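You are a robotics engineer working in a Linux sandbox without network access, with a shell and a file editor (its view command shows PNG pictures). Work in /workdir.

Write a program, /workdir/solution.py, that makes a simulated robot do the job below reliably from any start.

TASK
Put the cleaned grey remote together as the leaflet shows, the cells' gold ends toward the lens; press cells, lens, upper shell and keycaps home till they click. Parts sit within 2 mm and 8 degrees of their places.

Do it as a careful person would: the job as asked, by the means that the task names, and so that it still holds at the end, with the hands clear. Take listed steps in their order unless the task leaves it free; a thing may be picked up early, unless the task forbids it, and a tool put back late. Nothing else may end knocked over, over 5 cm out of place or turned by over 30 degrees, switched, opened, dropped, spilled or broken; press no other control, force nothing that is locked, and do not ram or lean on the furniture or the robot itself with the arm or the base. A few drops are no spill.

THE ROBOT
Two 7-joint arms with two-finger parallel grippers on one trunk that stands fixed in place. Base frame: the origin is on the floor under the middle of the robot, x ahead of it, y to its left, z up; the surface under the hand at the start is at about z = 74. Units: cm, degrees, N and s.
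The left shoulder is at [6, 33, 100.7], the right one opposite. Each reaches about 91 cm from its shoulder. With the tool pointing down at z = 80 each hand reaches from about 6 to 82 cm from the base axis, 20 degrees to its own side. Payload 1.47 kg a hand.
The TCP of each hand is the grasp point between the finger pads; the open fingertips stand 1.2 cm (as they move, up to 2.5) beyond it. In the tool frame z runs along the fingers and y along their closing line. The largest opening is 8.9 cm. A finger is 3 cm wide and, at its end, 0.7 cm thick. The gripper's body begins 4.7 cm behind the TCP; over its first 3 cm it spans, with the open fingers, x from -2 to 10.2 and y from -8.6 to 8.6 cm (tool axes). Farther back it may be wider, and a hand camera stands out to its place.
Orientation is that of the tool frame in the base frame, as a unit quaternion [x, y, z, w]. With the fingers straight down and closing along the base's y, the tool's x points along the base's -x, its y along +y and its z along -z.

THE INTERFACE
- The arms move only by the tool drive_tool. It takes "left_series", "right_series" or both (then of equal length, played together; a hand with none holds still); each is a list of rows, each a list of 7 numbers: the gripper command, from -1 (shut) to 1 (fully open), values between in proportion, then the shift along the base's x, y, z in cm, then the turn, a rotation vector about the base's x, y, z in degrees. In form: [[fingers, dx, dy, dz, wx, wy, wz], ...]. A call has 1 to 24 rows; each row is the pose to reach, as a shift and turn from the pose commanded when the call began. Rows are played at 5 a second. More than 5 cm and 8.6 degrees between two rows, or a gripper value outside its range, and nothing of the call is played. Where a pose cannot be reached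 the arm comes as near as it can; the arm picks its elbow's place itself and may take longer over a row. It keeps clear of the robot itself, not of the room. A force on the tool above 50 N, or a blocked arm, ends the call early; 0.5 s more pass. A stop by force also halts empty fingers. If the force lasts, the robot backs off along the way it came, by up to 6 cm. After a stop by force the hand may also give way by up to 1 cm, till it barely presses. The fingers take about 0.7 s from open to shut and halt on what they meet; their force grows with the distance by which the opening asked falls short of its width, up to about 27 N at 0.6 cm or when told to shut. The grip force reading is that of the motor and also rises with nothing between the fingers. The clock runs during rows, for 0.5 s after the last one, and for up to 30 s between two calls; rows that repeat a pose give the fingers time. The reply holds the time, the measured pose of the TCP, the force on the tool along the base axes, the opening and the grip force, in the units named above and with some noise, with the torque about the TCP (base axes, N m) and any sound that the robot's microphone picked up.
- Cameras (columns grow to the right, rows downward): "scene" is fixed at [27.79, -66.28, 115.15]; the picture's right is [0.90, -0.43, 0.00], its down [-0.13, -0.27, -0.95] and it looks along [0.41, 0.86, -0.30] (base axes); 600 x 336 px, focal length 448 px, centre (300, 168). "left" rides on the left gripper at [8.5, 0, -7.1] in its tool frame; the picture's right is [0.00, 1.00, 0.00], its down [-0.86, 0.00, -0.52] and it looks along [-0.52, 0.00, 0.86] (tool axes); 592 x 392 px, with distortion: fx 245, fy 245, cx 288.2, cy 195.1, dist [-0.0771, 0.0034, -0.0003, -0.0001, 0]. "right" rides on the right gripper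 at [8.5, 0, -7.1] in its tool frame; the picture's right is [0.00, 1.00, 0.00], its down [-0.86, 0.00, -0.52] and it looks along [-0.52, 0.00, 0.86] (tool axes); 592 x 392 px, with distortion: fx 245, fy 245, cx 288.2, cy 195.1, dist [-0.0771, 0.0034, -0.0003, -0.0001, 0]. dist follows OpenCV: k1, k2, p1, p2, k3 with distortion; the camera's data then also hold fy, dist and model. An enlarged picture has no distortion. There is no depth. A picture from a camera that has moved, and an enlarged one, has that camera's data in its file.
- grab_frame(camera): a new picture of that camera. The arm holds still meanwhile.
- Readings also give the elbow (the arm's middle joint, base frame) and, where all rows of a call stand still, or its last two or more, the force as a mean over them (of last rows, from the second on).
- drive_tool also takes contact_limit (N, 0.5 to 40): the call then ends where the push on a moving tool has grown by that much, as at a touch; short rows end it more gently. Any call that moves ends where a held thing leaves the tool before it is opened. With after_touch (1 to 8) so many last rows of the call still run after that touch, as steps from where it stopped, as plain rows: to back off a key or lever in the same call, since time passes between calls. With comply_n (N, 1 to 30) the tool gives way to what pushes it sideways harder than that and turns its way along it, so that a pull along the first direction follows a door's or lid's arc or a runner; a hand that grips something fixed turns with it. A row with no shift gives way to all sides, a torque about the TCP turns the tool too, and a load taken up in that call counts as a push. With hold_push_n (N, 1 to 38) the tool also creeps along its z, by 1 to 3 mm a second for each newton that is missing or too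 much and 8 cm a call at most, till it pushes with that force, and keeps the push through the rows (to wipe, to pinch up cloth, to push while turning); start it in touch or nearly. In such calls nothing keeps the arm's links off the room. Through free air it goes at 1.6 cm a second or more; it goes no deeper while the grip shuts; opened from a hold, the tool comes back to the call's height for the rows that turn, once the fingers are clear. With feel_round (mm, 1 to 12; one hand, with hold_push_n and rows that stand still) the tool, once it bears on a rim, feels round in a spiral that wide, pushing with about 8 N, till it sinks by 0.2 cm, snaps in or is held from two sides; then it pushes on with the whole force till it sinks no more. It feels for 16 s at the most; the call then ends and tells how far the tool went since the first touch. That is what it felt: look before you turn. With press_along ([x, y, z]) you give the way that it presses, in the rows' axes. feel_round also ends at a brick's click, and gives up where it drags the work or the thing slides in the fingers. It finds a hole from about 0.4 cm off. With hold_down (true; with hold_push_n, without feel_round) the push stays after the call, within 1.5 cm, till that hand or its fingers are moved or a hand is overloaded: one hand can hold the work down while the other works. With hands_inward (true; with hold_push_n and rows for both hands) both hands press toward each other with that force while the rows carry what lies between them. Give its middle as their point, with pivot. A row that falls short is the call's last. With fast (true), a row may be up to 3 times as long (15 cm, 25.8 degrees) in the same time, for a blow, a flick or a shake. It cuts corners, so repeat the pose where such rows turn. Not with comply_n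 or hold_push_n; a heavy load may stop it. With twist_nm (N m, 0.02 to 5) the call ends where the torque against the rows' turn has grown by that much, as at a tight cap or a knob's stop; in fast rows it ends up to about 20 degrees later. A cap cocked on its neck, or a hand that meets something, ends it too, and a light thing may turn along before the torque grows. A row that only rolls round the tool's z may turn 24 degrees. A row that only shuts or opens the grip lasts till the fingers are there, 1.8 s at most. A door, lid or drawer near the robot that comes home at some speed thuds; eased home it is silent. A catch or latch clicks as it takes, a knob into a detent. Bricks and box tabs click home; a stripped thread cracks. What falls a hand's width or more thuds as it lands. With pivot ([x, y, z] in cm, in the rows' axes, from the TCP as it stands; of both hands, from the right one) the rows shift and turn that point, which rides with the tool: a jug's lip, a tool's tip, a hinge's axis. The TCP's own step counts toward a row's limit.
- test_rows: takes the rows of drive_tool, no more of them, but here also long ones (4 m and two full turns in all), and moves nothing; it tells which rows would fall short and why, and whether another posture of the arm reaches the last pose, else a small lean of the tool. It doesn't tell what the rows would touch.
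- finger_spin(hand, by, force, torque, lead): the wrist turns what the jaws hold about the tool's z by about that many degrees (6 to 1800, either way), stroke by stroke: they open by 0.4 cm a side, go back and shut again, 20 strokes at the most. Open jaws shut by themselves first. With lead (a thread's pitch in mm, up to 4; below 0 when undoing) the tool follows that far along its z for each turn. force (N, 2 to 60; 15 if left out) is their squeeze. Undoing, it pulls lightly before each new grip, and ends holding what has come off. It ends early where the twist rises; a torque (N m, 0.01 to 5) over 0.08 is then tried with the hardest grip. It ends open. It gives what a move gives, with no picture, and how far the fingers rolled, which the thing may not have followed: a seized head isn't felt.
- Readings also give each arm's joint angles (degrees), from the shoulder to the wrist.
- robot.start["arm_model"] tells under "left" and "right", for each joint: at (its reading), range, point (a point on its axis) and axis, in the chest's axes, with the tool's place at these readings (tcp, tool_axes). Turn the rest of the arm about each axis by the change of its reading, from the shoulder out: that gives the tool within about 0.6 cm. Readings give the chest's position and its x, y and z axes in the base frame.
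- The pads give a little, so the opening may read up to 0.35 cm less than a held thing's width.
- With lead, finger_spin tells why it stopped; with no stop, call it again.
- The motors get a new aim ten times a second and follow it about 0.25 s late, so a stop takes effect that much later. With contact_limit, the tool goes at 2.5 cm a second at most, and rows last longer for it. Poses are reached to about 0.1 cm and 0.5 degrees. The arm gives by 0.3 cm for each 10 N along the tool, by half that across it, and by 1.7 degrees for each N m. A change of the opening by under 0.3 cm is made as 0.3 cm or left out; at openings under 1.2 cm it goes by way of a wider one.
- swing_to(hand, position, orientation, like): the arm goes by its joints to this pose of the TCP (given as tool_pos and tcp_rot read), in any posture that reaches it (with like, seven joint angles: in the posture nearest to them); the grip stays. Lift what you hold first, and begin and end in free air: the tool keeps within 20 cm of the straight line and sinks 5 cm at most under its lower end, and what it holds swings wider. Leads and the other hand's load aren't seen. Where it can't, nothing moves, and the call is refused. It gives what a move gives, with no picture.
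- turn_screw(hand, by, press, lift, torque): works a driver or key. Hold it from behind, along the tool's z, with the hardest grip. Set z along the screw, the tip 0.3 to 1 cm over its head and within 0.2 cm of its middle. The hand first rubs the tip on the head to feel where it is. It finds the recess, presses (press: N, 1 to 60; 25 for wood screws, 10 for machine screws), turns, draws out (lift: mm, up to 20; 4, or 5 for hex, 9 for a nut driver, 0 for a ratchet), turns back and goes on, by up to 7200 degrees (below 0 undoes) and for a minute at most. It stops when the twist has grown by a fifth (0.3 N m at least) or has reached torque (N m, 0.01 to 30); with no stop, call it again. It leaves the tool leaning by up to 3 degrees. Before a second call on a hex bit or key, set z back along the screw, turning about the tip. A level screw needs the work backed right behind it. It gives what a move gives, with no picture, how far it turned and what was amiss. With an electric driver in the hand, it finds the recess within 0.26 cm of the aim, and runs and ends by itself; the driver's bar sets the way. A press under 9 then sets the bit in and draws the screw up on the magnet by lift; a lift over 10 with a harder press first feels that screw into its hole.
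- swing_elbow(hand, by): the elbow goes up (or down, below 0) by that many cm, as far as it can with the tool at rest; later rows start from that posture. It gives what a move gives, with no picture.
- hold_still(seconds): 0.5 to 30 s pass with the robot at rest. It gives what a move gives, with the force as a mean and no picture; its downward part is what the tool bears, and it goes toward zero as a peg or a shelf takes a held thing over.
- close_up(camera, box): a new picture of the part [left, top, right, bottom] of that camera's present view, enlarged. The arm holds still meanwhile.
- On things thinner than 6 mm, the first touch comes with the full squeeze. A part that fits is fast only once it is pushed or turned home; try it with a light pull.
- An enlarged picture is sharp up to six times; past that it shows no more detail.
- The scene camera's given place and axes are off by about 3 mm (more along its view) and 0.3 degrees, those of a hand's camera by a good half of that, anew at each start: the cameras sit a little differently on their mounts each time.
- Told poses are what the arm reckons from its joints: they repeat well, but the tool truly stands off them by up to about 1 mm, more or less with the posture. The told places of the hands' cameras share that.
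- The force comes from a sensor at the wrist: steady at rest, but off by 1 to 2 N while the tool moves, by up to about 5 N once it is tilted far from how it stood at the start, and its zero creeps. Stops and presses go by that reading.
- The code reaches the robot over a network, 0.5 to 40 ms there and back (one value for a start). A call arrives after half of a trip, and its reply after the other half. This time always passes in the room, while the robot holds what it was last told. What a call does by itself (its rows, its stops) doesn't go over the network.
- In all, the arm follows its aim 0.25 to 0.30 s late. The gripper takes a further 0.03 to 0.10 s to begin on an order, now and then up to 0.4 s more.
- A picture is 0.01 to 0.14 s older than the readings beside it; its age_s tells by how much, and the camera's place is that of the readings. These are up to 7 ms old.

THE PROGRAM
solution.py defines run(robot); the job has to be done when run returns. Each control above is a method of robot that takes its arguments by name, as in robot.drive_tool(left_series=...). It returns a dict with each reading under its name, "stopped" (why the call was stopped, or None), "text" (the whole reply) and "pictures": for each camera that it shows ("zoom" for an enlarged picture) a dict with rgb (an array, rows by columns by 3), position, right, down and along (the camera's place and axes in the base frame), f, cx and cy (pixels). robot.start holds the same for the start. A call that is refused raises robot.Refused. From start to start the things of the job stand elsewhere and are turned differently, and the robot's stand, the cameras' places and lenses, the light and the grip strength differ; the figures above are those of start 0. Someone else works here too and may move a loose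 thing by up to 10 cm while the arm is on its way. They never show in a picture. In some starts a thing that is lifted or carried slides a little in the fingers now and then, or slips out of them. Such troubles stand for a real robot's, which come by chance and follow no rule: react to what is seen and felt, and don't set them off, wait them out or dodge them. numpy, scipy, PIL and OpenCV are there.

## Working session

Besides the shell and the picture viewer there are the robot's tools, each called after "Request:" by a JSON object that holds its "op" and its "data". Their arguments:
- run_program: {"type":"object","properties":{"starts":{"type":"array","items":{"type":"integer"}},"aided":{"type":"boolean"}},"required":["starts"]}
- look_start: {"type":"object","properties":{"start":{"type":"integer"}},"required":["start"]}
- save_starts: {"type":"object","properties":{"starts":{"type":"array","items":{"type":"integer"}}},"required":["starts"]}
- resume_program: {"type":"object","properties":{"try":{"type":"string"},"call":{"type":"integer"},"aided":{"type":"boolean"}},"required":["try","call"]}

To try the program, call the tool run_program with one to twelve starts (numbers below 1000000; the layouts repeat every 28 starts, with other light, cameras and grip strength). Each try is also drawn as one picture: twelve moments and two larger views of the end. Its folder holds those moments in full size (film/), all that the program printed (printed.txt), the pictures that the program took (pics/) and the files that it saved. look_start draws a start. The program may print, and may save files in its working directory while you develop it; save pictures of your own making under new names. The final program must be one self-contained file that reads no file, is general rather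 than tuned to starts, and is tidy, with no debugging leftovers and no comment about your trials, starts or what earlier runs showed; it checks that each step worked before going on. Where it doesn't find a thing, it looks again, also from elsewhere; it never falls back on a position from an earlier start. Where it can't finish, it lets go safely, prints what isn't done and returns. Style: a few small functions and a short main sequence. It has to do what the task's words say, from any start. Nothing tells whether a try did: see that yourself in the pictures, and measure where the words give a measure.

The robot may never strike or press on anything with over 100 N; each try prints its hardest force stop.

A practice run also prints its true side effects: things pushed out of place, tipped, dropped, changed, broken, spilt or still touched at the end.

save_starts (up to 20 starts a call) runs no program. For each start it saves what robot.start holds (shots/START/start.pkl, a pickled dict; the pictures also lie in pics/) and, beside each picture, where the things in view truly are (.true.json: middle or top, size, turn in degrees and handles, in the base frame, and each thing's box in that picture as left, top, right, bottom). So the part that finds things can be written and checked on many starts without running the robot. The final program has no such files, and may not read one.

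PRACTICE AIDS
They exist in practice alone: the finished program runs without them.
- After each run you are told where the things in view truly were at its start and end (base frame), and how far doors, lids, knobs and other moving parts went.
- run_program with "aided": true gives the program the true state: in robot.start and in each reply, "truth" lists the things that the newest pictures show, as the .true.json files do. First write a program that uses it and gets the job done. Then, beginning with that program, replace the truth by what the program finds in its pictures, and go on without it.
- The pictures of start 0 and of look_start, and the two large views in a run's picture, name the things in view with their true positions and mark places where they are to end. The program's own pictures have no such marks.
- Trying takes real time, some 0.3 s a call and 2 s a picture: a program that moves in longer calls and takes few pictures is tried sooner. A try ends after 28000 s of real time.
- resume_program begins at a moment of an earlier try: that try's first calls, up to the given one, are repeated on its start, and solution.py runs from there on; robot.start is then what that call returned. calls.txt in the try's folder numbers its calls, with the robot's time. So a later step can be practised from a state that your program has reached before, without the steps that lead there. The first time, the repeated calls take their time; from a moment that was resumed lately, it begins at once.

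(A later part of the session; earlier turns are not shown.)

```bash
cd /workdir && cat src/6_job.py; cat dev/hook.py
```

```text
# ---------------------------------------------------------------- the workplace

PARK = {'left': pose([36, 45, 102]) @ DOWN, 'right': pose([36, -45, 102]) @ DOWN}
UNLIKELY = 10       # doubt from which a thing is taken to be there only after a look at it


class Thing:
    """A loose thing: a patch of colour or a guess at first, a shape with its pose after a close look."""

    def __init__(self, colour, block, shape=None, frame=None):
        self.colour, self.block, self.shape, self.pose = colour, block, shape, frame
        self.known, self.doubt = False, 0

    @property
    def place(self):
        return (self.block.min(0) + self.block.max(0)) / 2

    def put_at(self, shape, frame):
        self.shape, self.pose, self.block = shape, frame, put(frame, shape.points)
        self.known, self.doubt = True, min(0, self.doubt)

    def forget(self, frame):
        """Marks it for a new look, at or below a pose."""
        points = put(frame, self.shape.points)
        self.block = prism(points, np.clip(points[:, 2].max() - MAT, 0.2, 2.7))
        self.pose, self.known, self.doubt = frame, False, -1


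def prism(outline, top):
    """The body between an outline on the work mat and a height above it."""
    flat = cv2.convexHull(outline[:, :2].astype(np.float32))[:, 0]
    return np.vstack([np.insert(flat, 2, z, 1) for z in (MAT, MAT + top)])


def small_things(views, ground, mat):
    """One thing for each small patch of a part's colour. Those on something else or in its shadow are unlikely."""
    things = []
    for colour in sorted({part.colour for part in STEPS}):
        found = [patch for view in views for patch in patches(view, colour, MAT + 0.65) if 0.3 < patch[1] < 12]
        for outline, area in sorted(found, key=lambda patch: -patch[1]):
            thing = Thing(colour, prism(outline, 1.45))
            below = np.percentile(ground.at(outline), 90 if colour == 'black' else 50) - MAT
            beyond = norm(np.maximum(0, abs(put(inv(mat), [thing.place])[0]) - WORK_MAT.size / 2))
            thing.doubt = abs(np.log(area / 3)) + beyond / 5 + UNLIKELY * (below > 0.2)
            if below < 4 and thing.place[1] > -48 and all(
                    norm(other.place - thing.place) > 1.7 for other in things if other.colour == colour):
                things.append(thing)
    return things


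class Workplace:
    """Both arms, and what their cameras have found on the table."""

    def __init__(self, robot):
        self.arms = {side: Arm(robot, side) for side in SHOULDER}
        self.arm = self.arms['left']
        self.mat = self.remote = None
        self.fixed, self.things, self.seated = [], [], []

    def relief(self, but=None):
        blocks = self.fixed + [t.block for t in self.things + self.seated if t is not but and t.doubt < UNLIKELY]
        return Relief(blocks + ([] if self.mat is None else [put(self.mat, WORK_MAT.points)]))

    def use(self, side):
        """Gives the work to one arm; the other one stands back."""
        for arm in self.arms.values():
            if arm.side != side and norm(arm.tool - PARK[arm.side]) > 1:
                travel(arm, PARK[arm.side], self.relief())
        self.arm = self.arms[side]
        return self.arm

    def scan(self, side):
        """Pictures of one half of the table. The fingers and the mat's colour also gauge the camera."""
        arm, views, mounts = self.use(side), [], []
        arm.grip(5)
        rows = [(50, 12), (59, 23), (69, 33)]
        for (x, tilt), y in zip(rows + rows[::-1], np.repeat([33, 11], 3) * np.sign(SHOULDER[side][1])):
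            tools = pose([x, y, 106] + RANDOM.uniform(-2, 2, (12, 3))) @ spin(Y, -tilt) @ DOWN @ pose(-CAMERA)
            travel(arm, tools[postures(side, tools)[1].argmin()], self.relief())
            views.append(arm.snap(put(arm.tool, [CAMERA + [-7, 0, 32.3]])[0], 12).without())
            if self.mat is None and x != 59:
                close = arm.snap(put(arm.tool, [[1, 0, 1]])[0], 2.6).from_hand()
                mounts.append(arm.camera - fit([close], finger_edges, np.eye(4), [0.3] * 3 + [0.01] * 3, (0.45,), 1e-4).pose[:3, 3])
        if mounts:
            arm.camera = np.median(mounts, 0)
            arm.gain = np.float32(TEAL / np.median(np.vstack([view.rgb[view.mask('teal')] for view in views]), 0))
            log('gauge', side, arm.camera - CAMERA, np.ptp(mounts, axis=0), 1 / arm.gain)  #D
        return views

    def survey(self):
        """Takes stock of the table anew."""
        views = [view for side in sorted(SHOULDER, key=lambda s: s != self.arm.side) for view in self.scan(side)]
        mat, big = regions(views)
        if len(mat) < 10000:
            return print('the work mat is not to be seen')
        first, self.things = self.mat is None, []
        if first:
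            self.mat = rectangle(mat, (TABLE + MAT) / 2)
        for outline, area, green in big:
            place = outline.mean(0)
            log('region', place, round(area), round(green, 2))  #D
            if place[0] > self.mat[0, 3] + 14 and green < 0.5:
                self.fixed += [prism(outline, 0) + [0.56 * k, 0, k] for k in range(26)] * first     # the leaflet leans back
            elif 45 < area < 160 and (self.remote is None or norm(place - self.remote[:3, 3]) > 3):
                shape = BOARD if green > 0.5 else KEY_MAT if area < 88 else UPPER if area < 117 or self.seated else LOWER
                guess = rectangle(outline, MAT + 0.8 * (shape is not LOWER))
                self.things.append(Thing('green' if shape is BOARD else 'white', prism(outline, 2.1), shape, guess))
        self.things += small_things(views, self.relief(), self.mat)
        log('spots', ' '.join(f'{t.colour}{t.place[:2].round(1)}{t.doubt:.1f}' for t in self.things if t.doubt < 10))  #D

    def look(self, point, distance, slant, span, earlier):
        """A close-up of a point, by the arm that has the easier way to it."""
        relief = self.relief()
        options = {side: viewpoint(arm, point, distance, slant, earlier, relief) for side, arm in self.arms.items()}
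        side = min(options, key=lambda s: options[s][0] + 2 * (s != self.arm.side))
        if np.isinf(options[side][0]):
            raise Trouble('it lies out of reach')
        travel(self.use(side), options[side][1], relief)
        return self.arm.snap(point, span).without()

    def examine_big(self, thing):
        """Finds the pose of a shell, the circuit board or the key mat."""
        shape, views = thing.shape, []
        for count in range(1, 5):
            views.append(self.look(thing.place, 27, 22, 9.5, views))
            if count > 1:
                fits = [fit(views, shape.edges, thing.pose @ spin(Z, turn), [0.4, 0.4, 0.4, 2, 2, 2], (0.45, 0.2)) for turn in (0, 180)]
                rival, best = sorted(fits, key=lambda f: f.evidence)
                log('big', shape.size, best.pose[:3, 3], f'q {best.share:.2f} ev {best.evidence:.0f} {rival.evidence:.0f}')  #D
                if best.share > 0.55 and best.evidence > rival.evidence + 10:
                    break
        keep(views, shape, best)  #D
        if best.share > 0.45:
            thing.put_at(shape, at_rest(views, shape, best.pose))
            compare(thing)  #D

    def examine_small(self, thing):
        """Looks at a patch from several sides, until it is plain what lies there and which way up."""
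        shapes = list(dict.fromkeys(p.shape for p in STEPS if p.colour == thing.colour and not p.shape.big))
        near, views = thing.place, []
        for count in range(1, 6):
            views.append(self.look(near, 16, 42, 1.1 + 0.7 * shapes[0].size.max(), views))
            if not any(area > 0.25 for _, area in patches(views[0], thing.colour, near[2])):
                log('absent', thing.colour, near)  #D
                return
            near = middle(views, thing.colour, near)
            if count > 1:
                fits = [(f, shape) for shape in shapes for f in locate(shape, thing.colour, views, near)]
                best, shape = max(fits, key=lambda pair: pair[0].evidence)
                rivals = [f.evidence for f, s in fits if s is not shape or angle(f.pose[:3, 2], best.pose[:3, 2]) > 30]
                log('small', thing.colour, shape.size, f'n {count} tilt {angle(best.pose[:3, 2], Z):.0f} q {best.share:.2f} ev {best.evidence:.0f} {max(rivals, default=0):.0f}')  #D
                if best.evidence > max(rivals, default=0) + 20 and best.share > 0.62 or count > 2 and best.share < 0.5:
                    break
        keep(views, shape, best)  #D
        if best.share > 0.55 and all(norm(t.place - best.pose[:3, 3]) > 0.7 for t in self.things + self.seated if t.known):
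            frame = at_rest(views, shape, best.pose)
            thing.put_at(shape, frame @ spin(Z, np.degrees(np.arctan2(frame[2, 1], frame[2, 0])) * shape.round))
            compare(thing)  #D
            self.note_surroundings(thing, views)

    def note_surroundings(self, thing, views):
        """Drops the patches that a part explains; notes the chocks and the mat's edge near it."""
        own = Relief([put(thing.pose, thing.shape.points * (1 + 0.7 / thing.shape.size))])
        self.things = [t for t in self.things if t.shape or own.at(t.place) == TABLE]
        views = [view.without([thing.block]) for view in views]
        self.mat = fit(views, WORK_MAT.edges, self.remote @ pose([0, 0, (TABLE - MAT) / 2]) @ spin(Z, 90),
                       [0.2, 0.2, 0.01, 0.01, 0.01, 0.3], (0.35,)).pose
        for view in views:
            for outline, area in patches(view, 'black', MAT + 0.17):
                speck = outline.mean(0)
                if 0.04 < area < 0.5 and (abs(put(inv(self.mat), [speck])[0, :2]) < WORK_MAT.size[:2] / 2 - 1).all() \
                        and norm(speck - self.remote[:3, 3]) > 10:
                    self.fixed.append(disc(0.5, MAT + 0.33, speck[:2]))

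    def examine(self, thing):
        """Gets to know a thing, or strikes it off the list."""
        if thing in self.things and not thing.known:
            try:
                (self.examine_big if thing.shape and thing.shape.big else self.examine_small)(thing)
            except Trouble as trouble:
                print(f'something {thing.colour}: {trouble}')
            if not thing.known:
                self.things.remove(thing)

    def find(self, shape, colour):
        """A loose thing of this kind, with its pose and those of its close neighbours known."""
        for search in range(4):
            if search:
                self.survey()
            for thing in sorted(self.things, key=lambda t: t.doubt):
                if thing.colour == colour and (thing.shape is shape or not (thing.shape or shape.big)) \
                        and (thing.doubt < UNLIKELY or search):
                    self.examine(thing)
                if thing.known and (thing.shape, thing.colour) == (shape, colour):
                    for other in sorted(self.things, key=lambda t: t.colour != 'gold'):
                        beside = put(inv(thing.pose), np.insert(other.block[:, :2], 2, thing.place[2], 1))
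                        if not other.shape and other.doubt < UNLIKELY and shape is not LOWER \
                                and norm(np.maximum(0, abs(beside) - np.minimum(shape.size / 2, 2.9)), axis=1).min() < 1.3:
                            self.examine(other)
                    return thing
        raise Lost('a part is nowhere to be seen')

    def find_remote(self):
        shell = self.find(LOWER, 'white')
        self.things.remove(shell)
        self.remote = shell.pose
        self.fixed += [put(self.remote, block) for block in LOWER.blocks]


# ---------------------------------------------------------------- the job

ENTRY = 1.5         # height over its goal from which a hand goes down slowly


def descend(arm, goal, beyond, force, way=-Z):
    """Goes gently to a pose and `beyond` it, unless it touches something; tells how far short it ends."""
    arm.line(pose(-ENTRY * way) @ goal, step=0.5, contact_limit=6)
    if not arm.stopped:
        arm.settle(pose(-ENTRY * way) @ goal)
        arm.line(pose(beyond * way) @ goal, step=0.1, contact_limit=force)
    log('descend', (arm.tool - goal)[:3, 3], arm.force, arm.stopped)  #D
    return (goal - arm.tool)[:3, 3] @ way


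def pick(place, move):
    """Takes a part, after a last look at it from above."""
    arm, thing, shape = place.use(move.side), move.thing, move.thing.shape
    across = move.pick[:3, 1]
    way = unit(across * across[2] - Z)
    arm.grip(move.width + 2 * move.slack)
    travel(arm, pose(-HOVER * way) @ move.pick, place.relief())
    view = arm.snap(thing.place, 1.2 + 0.4 * shape.size.max()).without()
    seen = fit([view], shape.edges, thing.pose, FLAT, (0.3, 0.1))
    cover = 1 if shape.big else colour_score(shape, thing.colour, [view], thing.place)(seen.pose[None])[0]
    log('relook', between(thing.pose, seen.pose)[:3], f'q {seen.share:.2f} cover {cover:.2f}')  #D
    keep([view], shape, seen)  #D
    if seen.share < 0.4 or cover < 0 or norm(between(thing.pose, seen.pose)) > 0.4:
        raise Trouble('it no longer lies where it was')
    goal = seen.pose @ inv(thing.pose) @ move.pick
    if descend(arm, goal, 0, 3, way) > 0.2:
        raise Trouble('the fingers met something on their way down')
    arm.grip(0)
    log('closed', arm.opening, arm.force)  #D
    if not -0.4 < arm.opening - move.width < 0.25:
        arm.grip(max(move.width, arm.opening) + 2 * move.slack)
        raise Trouble('the fingers missed it')
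    arm.load = move._replace(grip=move.grip @ pose((inv(goal) @ arm.tool)[:3, 3] * [1, 0, 1]))
    thing.doubt = UNLIKELY
    if shape.big and abs(thing.block[:, 2].min() - MAT - SUPPORT) < 0.1:
        place.fixed.append(prism(thing.block, SUPPORT))
    arm.shift(-HOVER * way, step=1)
    for either in place.arms.values():
        either.clicked = False


def in_hand(arm):
    """Pose of the held part in the tool frame, as the hand's camera sees it."""
    shape, guess = arm.load.thing.shape, inv(arm.load.grip)
    view = arm.snap(put(arm.tool, [guess[:3, 3] + 2 * X * shape.big])[0], 0.9 + 0.33 * shape.size.max()).without().from_hand()
    firm = fit([view], shape.edges, guess, [0.1, 0.02, 0.05, 0.3, 1, 0.3], (0.2, 0.1), 0.05)
    slid = fit([view], shape.edges, guess, [0.3, 0.02, 0.3, 0.3, 8, 0.3], (0.6, 0.3, 0.12), 0.05)
    seen = slid if slid.share > firm.share + 0.06 else firm
    log('in hand', between(guess, firm.pose)[:3], f'q {firm.share:.2f}', between(guess, slid.pose)[:3], f'pitch {np.degrees(between(guess, slid.pose)[4]):.1f} q {slid.share:.2f}')  #D
    if seen is slid: log('SLID')  #D
    keep([view], shape, seen)  #D
    if seen.share < 0.4:
        raise Trouble('it has shifted in the fingers')
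    arm.load = arm.load._replace(grip=inv(seen.pose))
    return seen.pose


def sight_remote(place, point, span):
    """The remote's pose as the working arm's camera sees it."""
    arm = place.arm
    upper = [thing for thing in place.seated if thing.shape is UPPER]
    shape, guess = (UPPER, upper[0].pose) if upper else (LOWER, place.remote)
    hidden = [thing.block for thing in place.seated[place.seated.index(upper[0]) + 1 if upper else 0:]]
    view = arm.snap(point, span).without(hidden + [put(arm.held, arm.load.thing.shape.points)])
    seen = fit([view], shape.edges, guess, [0.15, 0.15, 0.003, 0.02, 0.02, 0.4], (0.3, 0.1))
    log('remote', between(guess, seen.pose)[:3], np.degrees(between(guess, seen.pose)[3:]), f'q {seen.share:.2f} d {seen.shifts[0, 2]:.2f}')  #D
    keep([view], shape, seen)  #D
    if seen.share < 0.35:
        raise Trouble('its seat is not to be made out')
    return seen.pose @ inv(guess) @ place.remote


def let_go(arm):
    width = arm.load.width
    arm.unload()
    arm.grip(width + 0.55)
    arm.shift(HOVER * Z, step=1)


def insert(place, part):
    """Sets the held part into its seat, and tells where that is."""
    arm, relief = place.arm, place.relief()
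    aside = place.remote[:3, 1] * np.sign(SHOULDER[arm.side][1]) * 7 * part.shape.big
    for offset in (0, 0.09, -0.09, 0.17, -0.17):        # along the line of sight, where the camera is least sure
        travel(arm, pose(HOVER * Z + aside) @ arm.load.place, relief)
        held = in_hand(arm)
        seat = sight_remote(place, (place.remote @ part.seat)[:3, 3], 7 if part.shape.big else 4) @ part.seat
        tools = pose(part.proud * Z) @ seat @ part.shape.turns @ inv(held)
        goal = min(tools, key=lambda tool: norm((tool - arm.tool)[:3, :3]))
        arm.load = arm.load._replace(place=goal)
        goal = pose(offset * unit(goal[:3, 0] * [1, 1, 0])) @ goal
        rest = max(0, -relief.gap(goal[None], finger_points(arm.load.width, 0))[0])
        if np.isinf(postures(arm.side, goal[None])[1][0]):
            break
        if part.shape.big:
            arm.line(pose(HOVER * Z) @ goal)
        short = descend(arm, goal, 0.3, 2.5)
        log('short', round(short, 2), 'rest', round(rest, 2))  #D
        if short < min(rest, part.drop + 0.1) + 0.2:
            let_go(arm)
            return seat
        arm.shift(HOVER * Z, step=1)
    raise Trouble('it does not go into its seat')


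def press(place, part, seat, relief):
    """Presses a part home with the shut fingers until it clicks."""
    options = []
    top = np.r_[seat[:2, 3], put(seat, part.shape.points)[:, 2].max() + part.proud]
    for side, arm in place.arms.items():
        costs, tools = pressing(side, top, place.remote[:3, :3], relief)
        costs += norm(tools[:, :3, :3] - arm.tool[:3, :3], axis=(1, 2)) / 2 + 2 * (arm is not place.arm)
        options.append((costs.min(), side, tools[costs.argmin()]))
    _, side, goal = min(options)
    clicked = any(arm.clicked for arm in place.arms.values())
    arm = place.use(side)
    arm.clicked = clicked
    arm.grip(0)
    travel(arm, pose(2.2 * Z) @ goal, relief)
    rest = arm.force
    short = descend(arm, goal, 0.4, 3)
    way, depth = -Z - 0.27 * unit((top - SHOULDER[arm.side]) * [1, 1, 0]), 0
    while short < 0.35 and not arm.clicked and norm(arm.force - rest) < 40 and depth < 3:
        arm.shift(0.25 * way)
        depth += 0.25
    log('pressed', arm.clicked, (arm.tool - goal)[:3, 3], arm.force - rest, depth)  #D
    arm.shift(-depth * way + HOVER * Z, step=1)
    if not arm.clicked:
        raise Trouble('it does not click home')


def lay_down(place, part, goal=None):
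    """Lays the held part on a free spot."""
    arm, move, relief = place.arm, place.arm.load, place.relief()
    if goal is None:
        seat = (place.remote @ part.seat)[:3, 3]
        goal = laying(arm.side, part, move.width, move.grip[None], np.zeros(1), relief, arm.tool[:3, 3], seat)[2]
    if goal is not None:
        travel(arm, pose(HOVER * Z) @ goal, relief)
        descend(arm, goal, 0.4, 2)
    let_go(arm)


def in_seat(part, frame, seat):
    off = put(frame @ part.shape.turns, part.shape.points) - put(seat, part.shape.points)
    log('in seat?', min(off, key=norm).min(0), min(off, key=norm).max(0)) if norm((frame - seat)[:3, 3]) < 2 else 0  #D
    return ((norm(off[..., :2], axis=2) < 0.3) & (off[..., 2] < part.proud + 0.25)).all(1).any()


def advance(place, part, thing, whim):
    """Brings a part one move nearer to its seat, and tells whether it is known to be home."""
    seat = place.remote @ part.seat
    if not in_seat(part, thing.pose, seat):
        move = plan(part, thing, seat, place.relief(thing), place.arm.side, whim)
        log('PLAN', part.name, move.side, f'cost {move.cost:.1f} w {move.width} direct {move.direct}', inv(move.grip)[:3, 3], f'tilts {angle(move.pick[:3, 2], -Z):.0f} {angle(move.place[:3, 2], -Z):.0f}')  #D
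        pick(place, move)
        if not move.direct:
            lay_down(place, part, move.place)
            return False
        seat = insert(place, part)
        if not part.proud:
            return False
    if part.proud:
        press(place, part, seat, place.relief(thing))
    return True


def assemble(place, part):
    """Brings one part home, from wherever it lies or comes to lie."""
    mishaps, stuck = 0, False
    for _ in range(16):
        thing = None
        try:
            if stuck:
                place.arm.shift(HOVER * Z, step=1)
            stuck = False
            if place.arm.load:
                lay_down(place, part)
            thing = place.find(part.shape, part.colour)
            if advance(place, part, thing, 0.4 * mishaps):
                thing.put_at(part.shape, place.remote @ part.seat)
                place.seated.append(place.things.pop(place.things.index(thing)))
                log('HOME', part.name)  #D
                return
        except Trouble as trouble:
            print(f'{part.name}: {trouble}')
            mishaps, stuck = mishaps + 1, True
            if thing and thing.known and not place.arm.load:
                thing.forget(thing.pose)
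    raise Lost(f'the {part.name} cannot be fitted')


def withdraw(place):
    """Lays down what is still held, and takes both hands back to where they began."""
    try:
        if place.arm.load:
            lay_down(place, STEPS[len(place.seated)])
        final(place)  #D
        for arm in sorted(place.arms.values(), key=lambda arm: arm is not place.arm):
            travel(arm, arm.home, place.relief())
    except Trouble as trouble:
        print('on the way back:', trouble)


def run(robot):
    place = Workplace(robot)
    try:
        place.find_remote()
        for part in STEPS:
            assemble(place, part)
    except (Lost, Trouble) as trouble:
        print(f'{trouble}; not done:', ', '.join(part.name for part in STEPS[len(place.seated):]))
    withdraw(place)


# ---- development only
import pickle, time as _time, traceback as _tb
np.set_printoptions(precision=2, suppress=True, linewidth=250)
_S = dict(truth=[], t=0, n=0, k=0)
_LOG = open('dev.log', 'w')
def log(*a):
    print(f"[{_S['n']} {_S['t']:.0f}s]", *a, file=_LOG, flush=True)
def print(*a, _p=print, **k):
    _p(*a, **k)
    if 'file' not in k: log('!!!', *a)
def compare(thing):
    T = [t for t in _S['truth'] if norm(np.array(t['centre']) - thing.pose[:3, 3]) < 3]
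    if T:
        t = min(T, key=lambda t: norm(np.array(t['centre']) - thing.pose[:3, 3]))
        log('   truth', t['name'], t['centre'], 'err', thing.pose[:3, 3] - t['centre'], 'tilt', t['tilt'], round(angle(thing.pose[:3, 2], Z)))
    else: log('   at', thing.pose[:3, 3], 'tilt', round(angle(thing.pose[:3, 2], Z)))
def keep(views, shape, f):
    ims = []
    for v, s in zip(views, f.shifts):
        v = v.shifted(s)
        im = (255 * np.clip(v.rgb / np.percentile(v.rgb, 99.7), 0, 1) ** 0.7).astype(np.uint8)
        im[v.clear == 0] = im[v.clear == 0] * 0.6
        P, _ = shape.edges(v, f.pose)
        for u in v.project(put(f.pose, P)):
            if abs(u).max() < 5000: cv2.circle(im, tuple(np.round(u).astype(int).tolist()), 1, (0, 255, 255), -1)
        ims.append(cv2.resize(im, (592, 392)))
    cv2.imwrite(f"k{_S['n']:04d}.jpg", np.hstack(ims)[..., ::-1])
class _Robot:
    def __init__(s, robot): s._r = robot; s.start = robot.start; s.Refused = robot.Refused
    def __getattr__(s, name):
        def call(**k):
            r = getattr(s._r, name)(**k); _S['n'] += 1; _S['t'] = r.get('time_s', _S['t'])
            if r.get('truth'): _S['truth'] = r['truth']
            if r.get('heard'): log('   heard', r['heard'])
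            if r.get('stopped') and 'contact_limit' not in k: log('   STOP', name, r['stopped'])
            if name == 'close_up':
                a = _S['place'].arms[k['camera']]
                _S.setdefault('pics', []).append(dict(n=_S['n'], point=_S['point'], side=a.side, tool=a.tool, opening=a.opening, camera=a.camera, gain=a.gain, load=a.load and a.load.grip, truth=r.get('truth')))
            return r
        return call
_init = Workplace.__init__
def _i(self, robot): _init(self, robot); _S['place'] = self
Workplace.__init__ = _i
_snap = Arm.snap
def _s(self, point, span): _S['point'] = point; return _snap(self, point, span)
Arm.snap = _s
_run = run
def run(robot):
    t0 = _time.time()
    try: _run(_Robot(robot))
    except Exception: print(_tb.format_exc())
    pickle.dump(_S.get('pics'), open('pics.pkl', 'wb'))
    print('seated', len(_S['place'].seated), 'calls', _S['n'], 'robot s', round(_S['t']), 'real s', round(_time.time() - t0))
def final(place):
    try:
        v = place.look(place.remote[:3, 3] + 2 * Z, 24, 25, 7, [])
        keep([v], UPPER, Fit(place.remote @ pose([0, 0, 1.95]), 0, 0, np.zeros((1, 3))))
        import os; os.rename(f"k{_S['n']:04d}.jpg", 'k9999.jpg')
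    except Exception as e: print('final', e)
```

```bash
cd /workdir && for f in dev/off.py dev/sets.py dev/replay.py dev/sub.py lg.py st.py ks.py /tmp/t1.py; do echo "=== $f"; cat $f; done; ls; diff /tmp/src_021/5_plan.py src/5_plan.py
```

```text
=== dev/off.py
import sys,glob,time; sys.path.insert(0,'/workdir/dev')
from data import *
for f in sorted(glob.glob('/workdir/src/*.py')): exec(compile(open(f).read(),f,'exec'))
np.set_printoptions(precision=3,suppress=True,linewidth=190)
class A:
    def __init__(s,side): s.side=side; s.camera=CAMERA+0.; s.gain=np.full(3,1/220,np.float32)
def load(run):
    L,T=probe(run); arms={s:A(s) for s in SHOULDER}; V=[]
    for e in L:
        a=arms[e['side']]; a.tool=e['tool']; a.opening=e['opening']; v=View(pic(e['file']),a,np.array(e['point'])); v.tag=e['tag']; v.point=np.array(e['point']); V.append(v)
    return arms,V,T
def draw(v,items=(),box=None,scale=1,gam=0.7):
    im=(255*np.clip(v.rgb/np.percentile(v.rgb,99.7),0,1)**gam).astype(np.uint8)
    im[v.clear==0]//=2
    im=cv2.resize(im,None,fx=scale,fy=scale,interpolation=cv2.INTER_CUBIC)
    for edges,fr in items:
        P,_=edges(v,fr)
        for u in (v.project(put(fr,P))+.5)*scale-.5:
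            if abs(u).max()<5000: cv2.circle(im,tuple(np.round(u).astype(int).tolist()),0 if scale<2 else 1,(0,255,255),-1)
    if box is not None:
        c=(v.project(box[0])*scale).astype(int); r=box[1]; im=cv2.copyMakeBorder(im,r,r,r,r,0); c=np.clip(c,0,np.array(im.shape[1::-1])-2*r); im=im[c[1]:c[1]+2*r,c[0]:c[0]+2*r]
    return im.copy()
import pickle
def guess_point(P,p):
    d=np.array(P['along'])+np.array(P['right'])*(296-P['cx'])/P['f']+np.array(P['down'])*(196-P['cy'])/P['f']
    return np.array(P['position'])+d*(75.3-P['position'][2])/d[2]
def runviews(run):
    run=glob.glob('/workdir/runs/'+run+'*')[0]; P=pickle.load(open(run+'/pics.pkl','rb'))
    fs=sorted(glob.glob(run+'/pics/*_zoom.png'),key=lambda f:int(f.split('/')[-1].split('_')[0]))
    cams={}
    class L(dict):
        def __missing__(s,n):
            k=[p['n'] for p in P].index(n); p=P[k]; a=A(p['side']); a.tool=p['tool']; a.opening=p['opening']
            last=[q for q in P if q['side']==p['side']][-1]; a.camera=cams.get(p['side'],CAMERA); a.gain=last['gain']
            P_=pic(fs[k]); v=View(P_,a,p['point'] if 'point' in p else guess_point(P_,p)); v.grip=p['load']; v.truth=p['truth']; s[n]=v; return v
    V=L(); V.ns=[p['n'] for p in P]
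    for side in SHOULDER: cams[side]=gauge([V[p['n']] for p in P[:20] if p['side']==side and V[p['n']].f>700])
    V.clear(); return V
def aimed(w,point):
    sight=(np.array(point)-w.eye)@w.axes; w.scale=w.f/sight[2]; w.aim=unit(np.array([np.cross(Y, sight), np.cross(sight, np.cross(Y, sight)), sight])).T; return w
def gauge(vs): return CAMERA-np.median([fit([aimed(v.from_hand(),[1,0,1])],finger_edges,np.eye(4),[.3]*3+[.01]*3,(.45,),1e-4).pose[:3,3] for v in vs],0)
log=compare=keep=lambda *a:None
=== dev/sets.py
exec(open('/workdir/dev/sv.py').read().split("if __name__")[0])
import re
def examined(run,pat):
    """(tag, truth, views) of each examine_small in a run whose truth name has pat"""
    d=glob.glob('/workdir/runs/'+run+'*')[0]; V=runviews(run); ns=[]; 
    for l in open(d+'/dev.log'):
        m=re.match(r'\[(\d+) .*small .* n (\d)',l)
        if m: last=(int(m[1]),int(m[2]))
        m=re.match(r'\[(\d+) \S+\s+truth (.*?) (\[.*?\]) err.* tilt (\S+) ',l)
        if m and pat in m[2] and 'last' in dir() and last[0]==int(m[1]):
            k=V.ns.index(last[0]); vs=[V[n].without() for n in V.ns[k-last[1]+1:k+1]]
            yield f'{run[9:]}:{last[0]}',dict(name=m[2],centre=np.array(eval(m[3])),tilt=float(m[4])),vs
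def probed(pat):
  for r in RUNS:
    arms,V,T=ready(r); C=[v for v in V if v.tag not in('survey','fingers')]
    for a,b in zip(C[::2],C[1::2]):
        if pat not in a.tag or a.tag.split()[-1] in('lower','shell','board','mat'): continue
        t=[t for t in T if t['name']==a.tag and np.allclose(t['centre'],a.point)][0]
        yield 'p'+r.split('start')[-1],dict(name=t['name'],centre=np.array(t['centre']),tilt=t['tilt']),[v.without() for v in (a,b)]
def kind(n):
    if 'cell' in n: return CELL,'gold'
    if 'lens' in n: return LENS,'red'
    w=n.split(); return {'round':ROUND,'square':SQUARE,'long':LONG}[w[0]],w[1]
def tilt(f): return angle(f[:3,2],Z)
def allruns(*pre): return [r.split('/')[-1] for p in pre for r in sorted(glob.glob('/workdir/runs/'+p+'*'))]
=== dev/replay.py
exec(open('/workdir/dev/sets.py').read())
SH={'cell':CELL,'lens':LENS,'circuit':BOARD,'key':KEY_MAT,'upper':UPPER,'black':ROUND,'red':ROUND,'white':ROUND,'green':LONG,'blue':LONG,'yellow':SQUARE,'orange':SQUARE}
def events(run):
    d=glob.glob('/workdir/runs/'+run+'*')[0]; V=runviews(run); remote=None; step=0
    for l in open(d+'/dev.log'):
        m=re.match(r'\[(\d+) \S+ +(.*)',l)
        if not m: continue
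        n,b=int(m[1]),m[2]
        if b.startswith('at ') and remote is None: remote=pose([float(x) for x in b[b.index('[')+1:b.index(']')].split()])
        if b.startswith('pressed True') or (b.startswith('check')): step+=1
        if b.startswith('PLAN'): sh=SH[b.split()[1]]
        for k in ('in hand','remote'):
            if b.startswith(k): yield k,n,V[n],sh,step,remote,b
def remote_view(v,sh,step,remote):
    hidden=[put(v.tool@inv(v.grip),sh.points)]; seated=[put(remote@p.seat,p.shape.points) for p in STEPS[:step]]
    shape,guess=(UPPER,remote@STEPS[5].seat) if step>5 else (LOWER,remote)
    return v.without(hidden+seated[6 if step>5 else 0:]),shape,guess
=== dev/sub.py

def sub(p,*pairs):
    p='/workdir/'+p; s=open(p).read()
    for a,b in pairs:
        assert s.count(a)==1,(p,a,s.count(a)); s=s.replace(a,b)
    open(p,'w').write(s)
=== lg.py
import sys,glob,re
for run in sorted(sum([glob.glob('/workdir/runs/'+a+'*') for a in sys.argv[1:]],[])):
    L=open(run+'/dev.log').read().split('\n'); print('==',run.split('/')[-1]); prev=''; tries=0
    for l in L:
        b=re.sub(r' \d+s\]',']',l); b=re.sub(r'\s+',' ',b).replace('[ ','['); show=False
        if '!!!' in l or 'REFUSED' in l or 'STOP' in l or 'absent' in l or 'direct False' in l or 'thud' in l: show=True
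        if 'SLID' in l: b=prev; show=True
        m=re.search(r'truth .* err \[(.*)\] tilt (\S+) (\d+)',l)
        if m:
            e=max(abs(float(x)) for x in m[1].split()); n=re.search(r' n (\d)',prev)
            if e>0.2 or ('cell' not in l and abs(float(m[2])-float(m[3]))>4) or (n and int(n[1])>3): show=True; b=re.sub(r'small \w+ \[.*?\]','',prev)+b[b.index(']')+1:].replace(' keycap','')
        if re.search(r'\] short',l):
            tries+=1; sh.append(l.split()[3])
        if 'PLAN' in l: tries=0; sh=[]; name=' '.join(l.split()[3:5])
        if ('] HOME' in l) and tries>1: show=True; b=b[:b.index(']')+1]+f' {name} shorts '+' '.join(sh)
        if 'spots' in l and len(sys.argv)>1 and int(l[1:l.index(' ')])>60: show=True; b=b[:b.index(']')+1]+' survey'
        if show: print(b[:170])
        prev=re.sub(r'\s+',' ',re.sub(r' \d+s\]',']',l)).replace('[ ','[')
=== st.py
import sys,glob,re,numpy as np,collections
np.set_printoptions(precision=2,suppress=True,linewidth=200)
D=collections.defaultdict(list)
def vec(s): return [float(x) for x in s.split()]
for run in sorted(sum([glob.glob('/workdir/runs/'+a+'*') for a in sys.argv[1:]],[])):
    tag=run.split('start')[-1]; name=''
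    for l in open(run+'/dev.log'):
        m=re.match(r'\[(\d+) \S+ +(.*)',l)
        if not m: continue
        n,b=m[1],m[2]; t=f'{tag}:{n}'
        if b.startswith('PLAN'): name=b.split()[1]; name='cap' if 'keycap' in b else name; first=True
        V=[vec(x) for x in re.findall(r'\[([-\d. e]+)\]',b)] if not b.startswith('spots') else []
        q=[float(x) for x in re.findall(r' q ([\d.]+)',b)]
        if b.startswith('relook'): D['relook q',name].append((q[0],t))
        if b.startswith('relook'): D['relook off',name].append((-np.hypot(*V[0][:2]),t))
        if b.startswith('in hand'): D['hand q',name].append((max(q),t))
        if b.startswith('remote'): D['remote q',name].append((q[0],t)); D['remote off',name].append((-np.hypot(*V[0][:2]),t))
        if b.startswith('big'): D['big q',b.split(']')[0]].append((q[0],t))
        if b.startswith('small'): D['small q',b.split()[1]].append((q[0],t))
for k in sorted(D):
    v=sorted(D[k]); print(*k,len(v),'med %.2f'%v[len(v)//2][0],' '.join(f'{a:.2f}@{t}' for a,t in v[:4]))
=== ks.py
import sys,glob,cv2,numpy as np
run=glob.glob('/workdir/runs/'+sys.argv[1]+'*')[0] if '/' not in sys.argv[1] else sys.argv[1]
cols=int(sys.argv[2]); sc=float(sys.argv[3]); ims=[]
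for n in sys.argv[4:]:
    im=cv2.imread(f'{run}/k{int(n):04d}.jpg')
    for k in range(im.shape[1]//592):
        t=im[:,k*592:(k+1)*592].copy(); cv2.putText(t,n,(5,25),0,0.8,(0,255,255),2); ims.append(cv2.resize(t,None,fx=sc,fy=sc,interpolation=cv2.INTER_AREA))
h,w=ims[0].shape[:2]; M=np.zeros((h*((len(ims)+cols-1)//cols),w*cols,3),np.uint8)
for k,i in enumerate(ims): M[k//cols*h:k//cols*h+h,k%cols*w:k%cols*w+w]=i
cv2.imwrite('/tmp/a.png',M)
=== /tmp/t1.py
exec(open('/workdir/dev/off.py').read())
for side in SHOULDER:
  for x,tilt in [(50, 12), (59, 23), (69, 33)]:
    for y in np.array([33,11])*np.sign(SHOULDER[side][1]):
        T=np.array([pose([x,y,106]+d)@spin(Y,-tilt)@DOWN@pose(-CAMERA) for d in lattice(*[[-1.5,1.5]]*3)])
        print(side,x,y,postures(side,T)[1].max().round(2))
for x0,y0 in ((57,5),(67,15),(67,-5)):
    R=pose([x0,y0,MAT]); mat=put(pose([x0,y0,74.45])@spin(Z,90),WORK_MAT.points)
    base=[mat]+[put(R,b) for b in LOWER_BLOCKS]+[lattice([x0+14.2+k*0.56,x0+30],[-70,70],[75+k]) for k in range(26)]
    seated=[]
    for part in STEPS:
        sh=part.shape
        if sh.big: fr=pose([x0,y0+18,MAT+(0.75 if sh is UPPER else .7+sh.size[2]/2)])
        else: fr=pose([x0+5,y0-20,MAT+(sh.size[2] if sh is not CELL else 1.05)/2])@spin(Z,RANDOM.uniform(0,360))@pose(rot=part.seat[:3,:3])
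        rel=Relief(base+seated); t0=time.time()
        try:
            m=plan(part,fr,R@part.seat,rel,'right',0)
            top=np.r_[(R@part.seat)[:2,3], put(R@part.seat, part.shape.points)[:, 2].max()]
            c,tl=pressing(m.side,top,np.eye(3),rel)
            print(x0,y0,part.name,m.side,f'{m.cost:.1f}',m.width,m.direct,inv(m.grip)[:3,3],'tilts %.0f %.0f'%(angle(m.pick[:3,2],-Z),angle(m.place[:3,2],-Z)),'tips %.2f'%(put(m.place,finger_points(m.width,0))[:,2].min()-MAT),'%.1fs'%(time.time()-t0),'press %.1f tilt %.0f'%(c.min(),angle(tl[c.argmin(),:3,2],-Z)))
        except Trouble as e: print(part.name,e)
        seated.append(put(R@part.seat,sh.points))
__pycache__
build.sh
dev
ks.py
lg.py
mont.py
pics
runs
shots
solution.py
src
st.py
start0
tab.py
56,66c56,74
<     half = shape.size / 2
<     faces = [(1, spin(Y, 0))] + [(0, spin(Z, 90))] * int(half[0] > half[1]) + [(2, spin(X, 90)), (2, spin(X, -90))]
<     for axis, facing in [faces[0], (1, spin(Z, 180))] if shape.big else faces:
<         rolls = [0] if shape.round and axis == 2 else np.arange(0, 360, 7.5)
<         roll, aside, beyond = lattice(rolls, [0, -0.6, 0.6, -1.0, 1.0, -1.2], np.arange(-0.3, 0.46, 0.075)).T
<         tools = facing @ spin(Y, roll) @ pose(np.c_[-aside, 0 * roll, beyond - tip(2 * half[axis])])
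<         face = shape.points[shape.points[:, axis] > half[axis] - 0.002]
<         touch = put(inv(tools), lattice(*np.linspace(face.min(0), face.max(0), 5).T))
<         bite = np.minimum(1.4 - abs(touch[..., 0]), tip(2 * half[axis]) - 0.1 - touch[..., 2]).max(1)
<         cost = 12 * np.maximum(0, 0.55 - bite) ** 2 + 0.5 * abs(aside) - 0.5 * np.minimum(bite, 1)
<         yield 2 * half[axis], tools[bite > 0.05], cost[bite > 0.05]
---
>     facings = spin(X, [0, 90, -90]).tolist() + [spin(Z, 90)] * int(shape.size[0] > shape.size[1])
>     if shape.big:       # a thin plate that leans on something can only be gripped askew
>         skews = (0, -12, 12, -24, 24) if shape.size[2] < 0.5 else (0,)
>         facings = [spin(Z, turn) @ spin(X, skew) for turn in (0, 180) for skew in skews]
>     for facing in np.array(facings):
>         across = shape.points @ facing[:3, 1]
>         width, face = 2 * across.max(), shape.points[across > across.max() - 0.002]
>         touch = lattice(*np.linspace(face.min(0), face.max(0), 5).T)
>         deeper = abs(touch.mean(0) @ facing[:3, 2]) * shape.big
>         rolls = [0] if shape.round and abs(facing[2, 1]) > 0.9 else np.arange(0, 360, 7.5)
>         asides = [0, -0.6, 0.6, -1.0, 1.0, -1.2] if not shape.big else [0, -1.5, 1.5, -3, 3]
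>         roll, aside, beyond = lattice(rolls, asides, np.arange(-0.3, 0.46, 0.075)).T
>         tools = facing @ spin(Y, roll) @ pose(np.c_[-aside, 0 * roll, beyond + deeper - tip(width)])
>         pads = np.array([put(inv(tools), touch * (s if shape.big else 1)) for s in SIDES])
>         bite = np.minimum(1.4 - abs(pads[..., 0]), tip(width) - 0.1 - pads[..., 2]).max(2).min(0)
>         if shape.big:
>             bite = np.minimum(beyond + np.ptp(face[:, 2]) / 2 - 0.1, 1) * (abs(roll - 180) < 40)
>         cost = 12 * np.maximum(0, 0.55 - bite) ** 2 + 0.5 * abs(aside) - 0.5 * np.minimum(bite, 1) + 3 * deeper
>         yield width, tools[bite > 0.05], cost[bite > 0.05]
69c77
< def reach(frames, holds, fingers, relief, drop):
---
> def reach(frames, holds, fingers, relief, drop, whim):
76a85,87
>     tight = np.clip(np.minimum(gap[free], 0) - relief.gap(tools[free], fingers + 0.18 * np.sign(fingers) * [1, 1, 0]), 0, 0.5)
>     costs = tilt[free] / 30 + 4 * np.maximum(0, 0.25 - gap[free]) + 3 * tight
>     costs += ((tools[free] - frames[0])[:, :3, 1:] * whim * RANDOM.normal(size=(3, 3))).sum((1, 2))
80,81c91
<         cost[free] = np.maximum(postures(side, tools[free])[1], postures(side, pose(HOVER * Z) @ tools[free])[1])
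<         cost += tilt / 30 + 4 * np.maximum(0, 0.25 - gap)
---
>         cost[free] = costs + np.maximum(postures(side, tools[free])[1], postures(side, pose(HOVER * Z) @ tools[free])[1])
```

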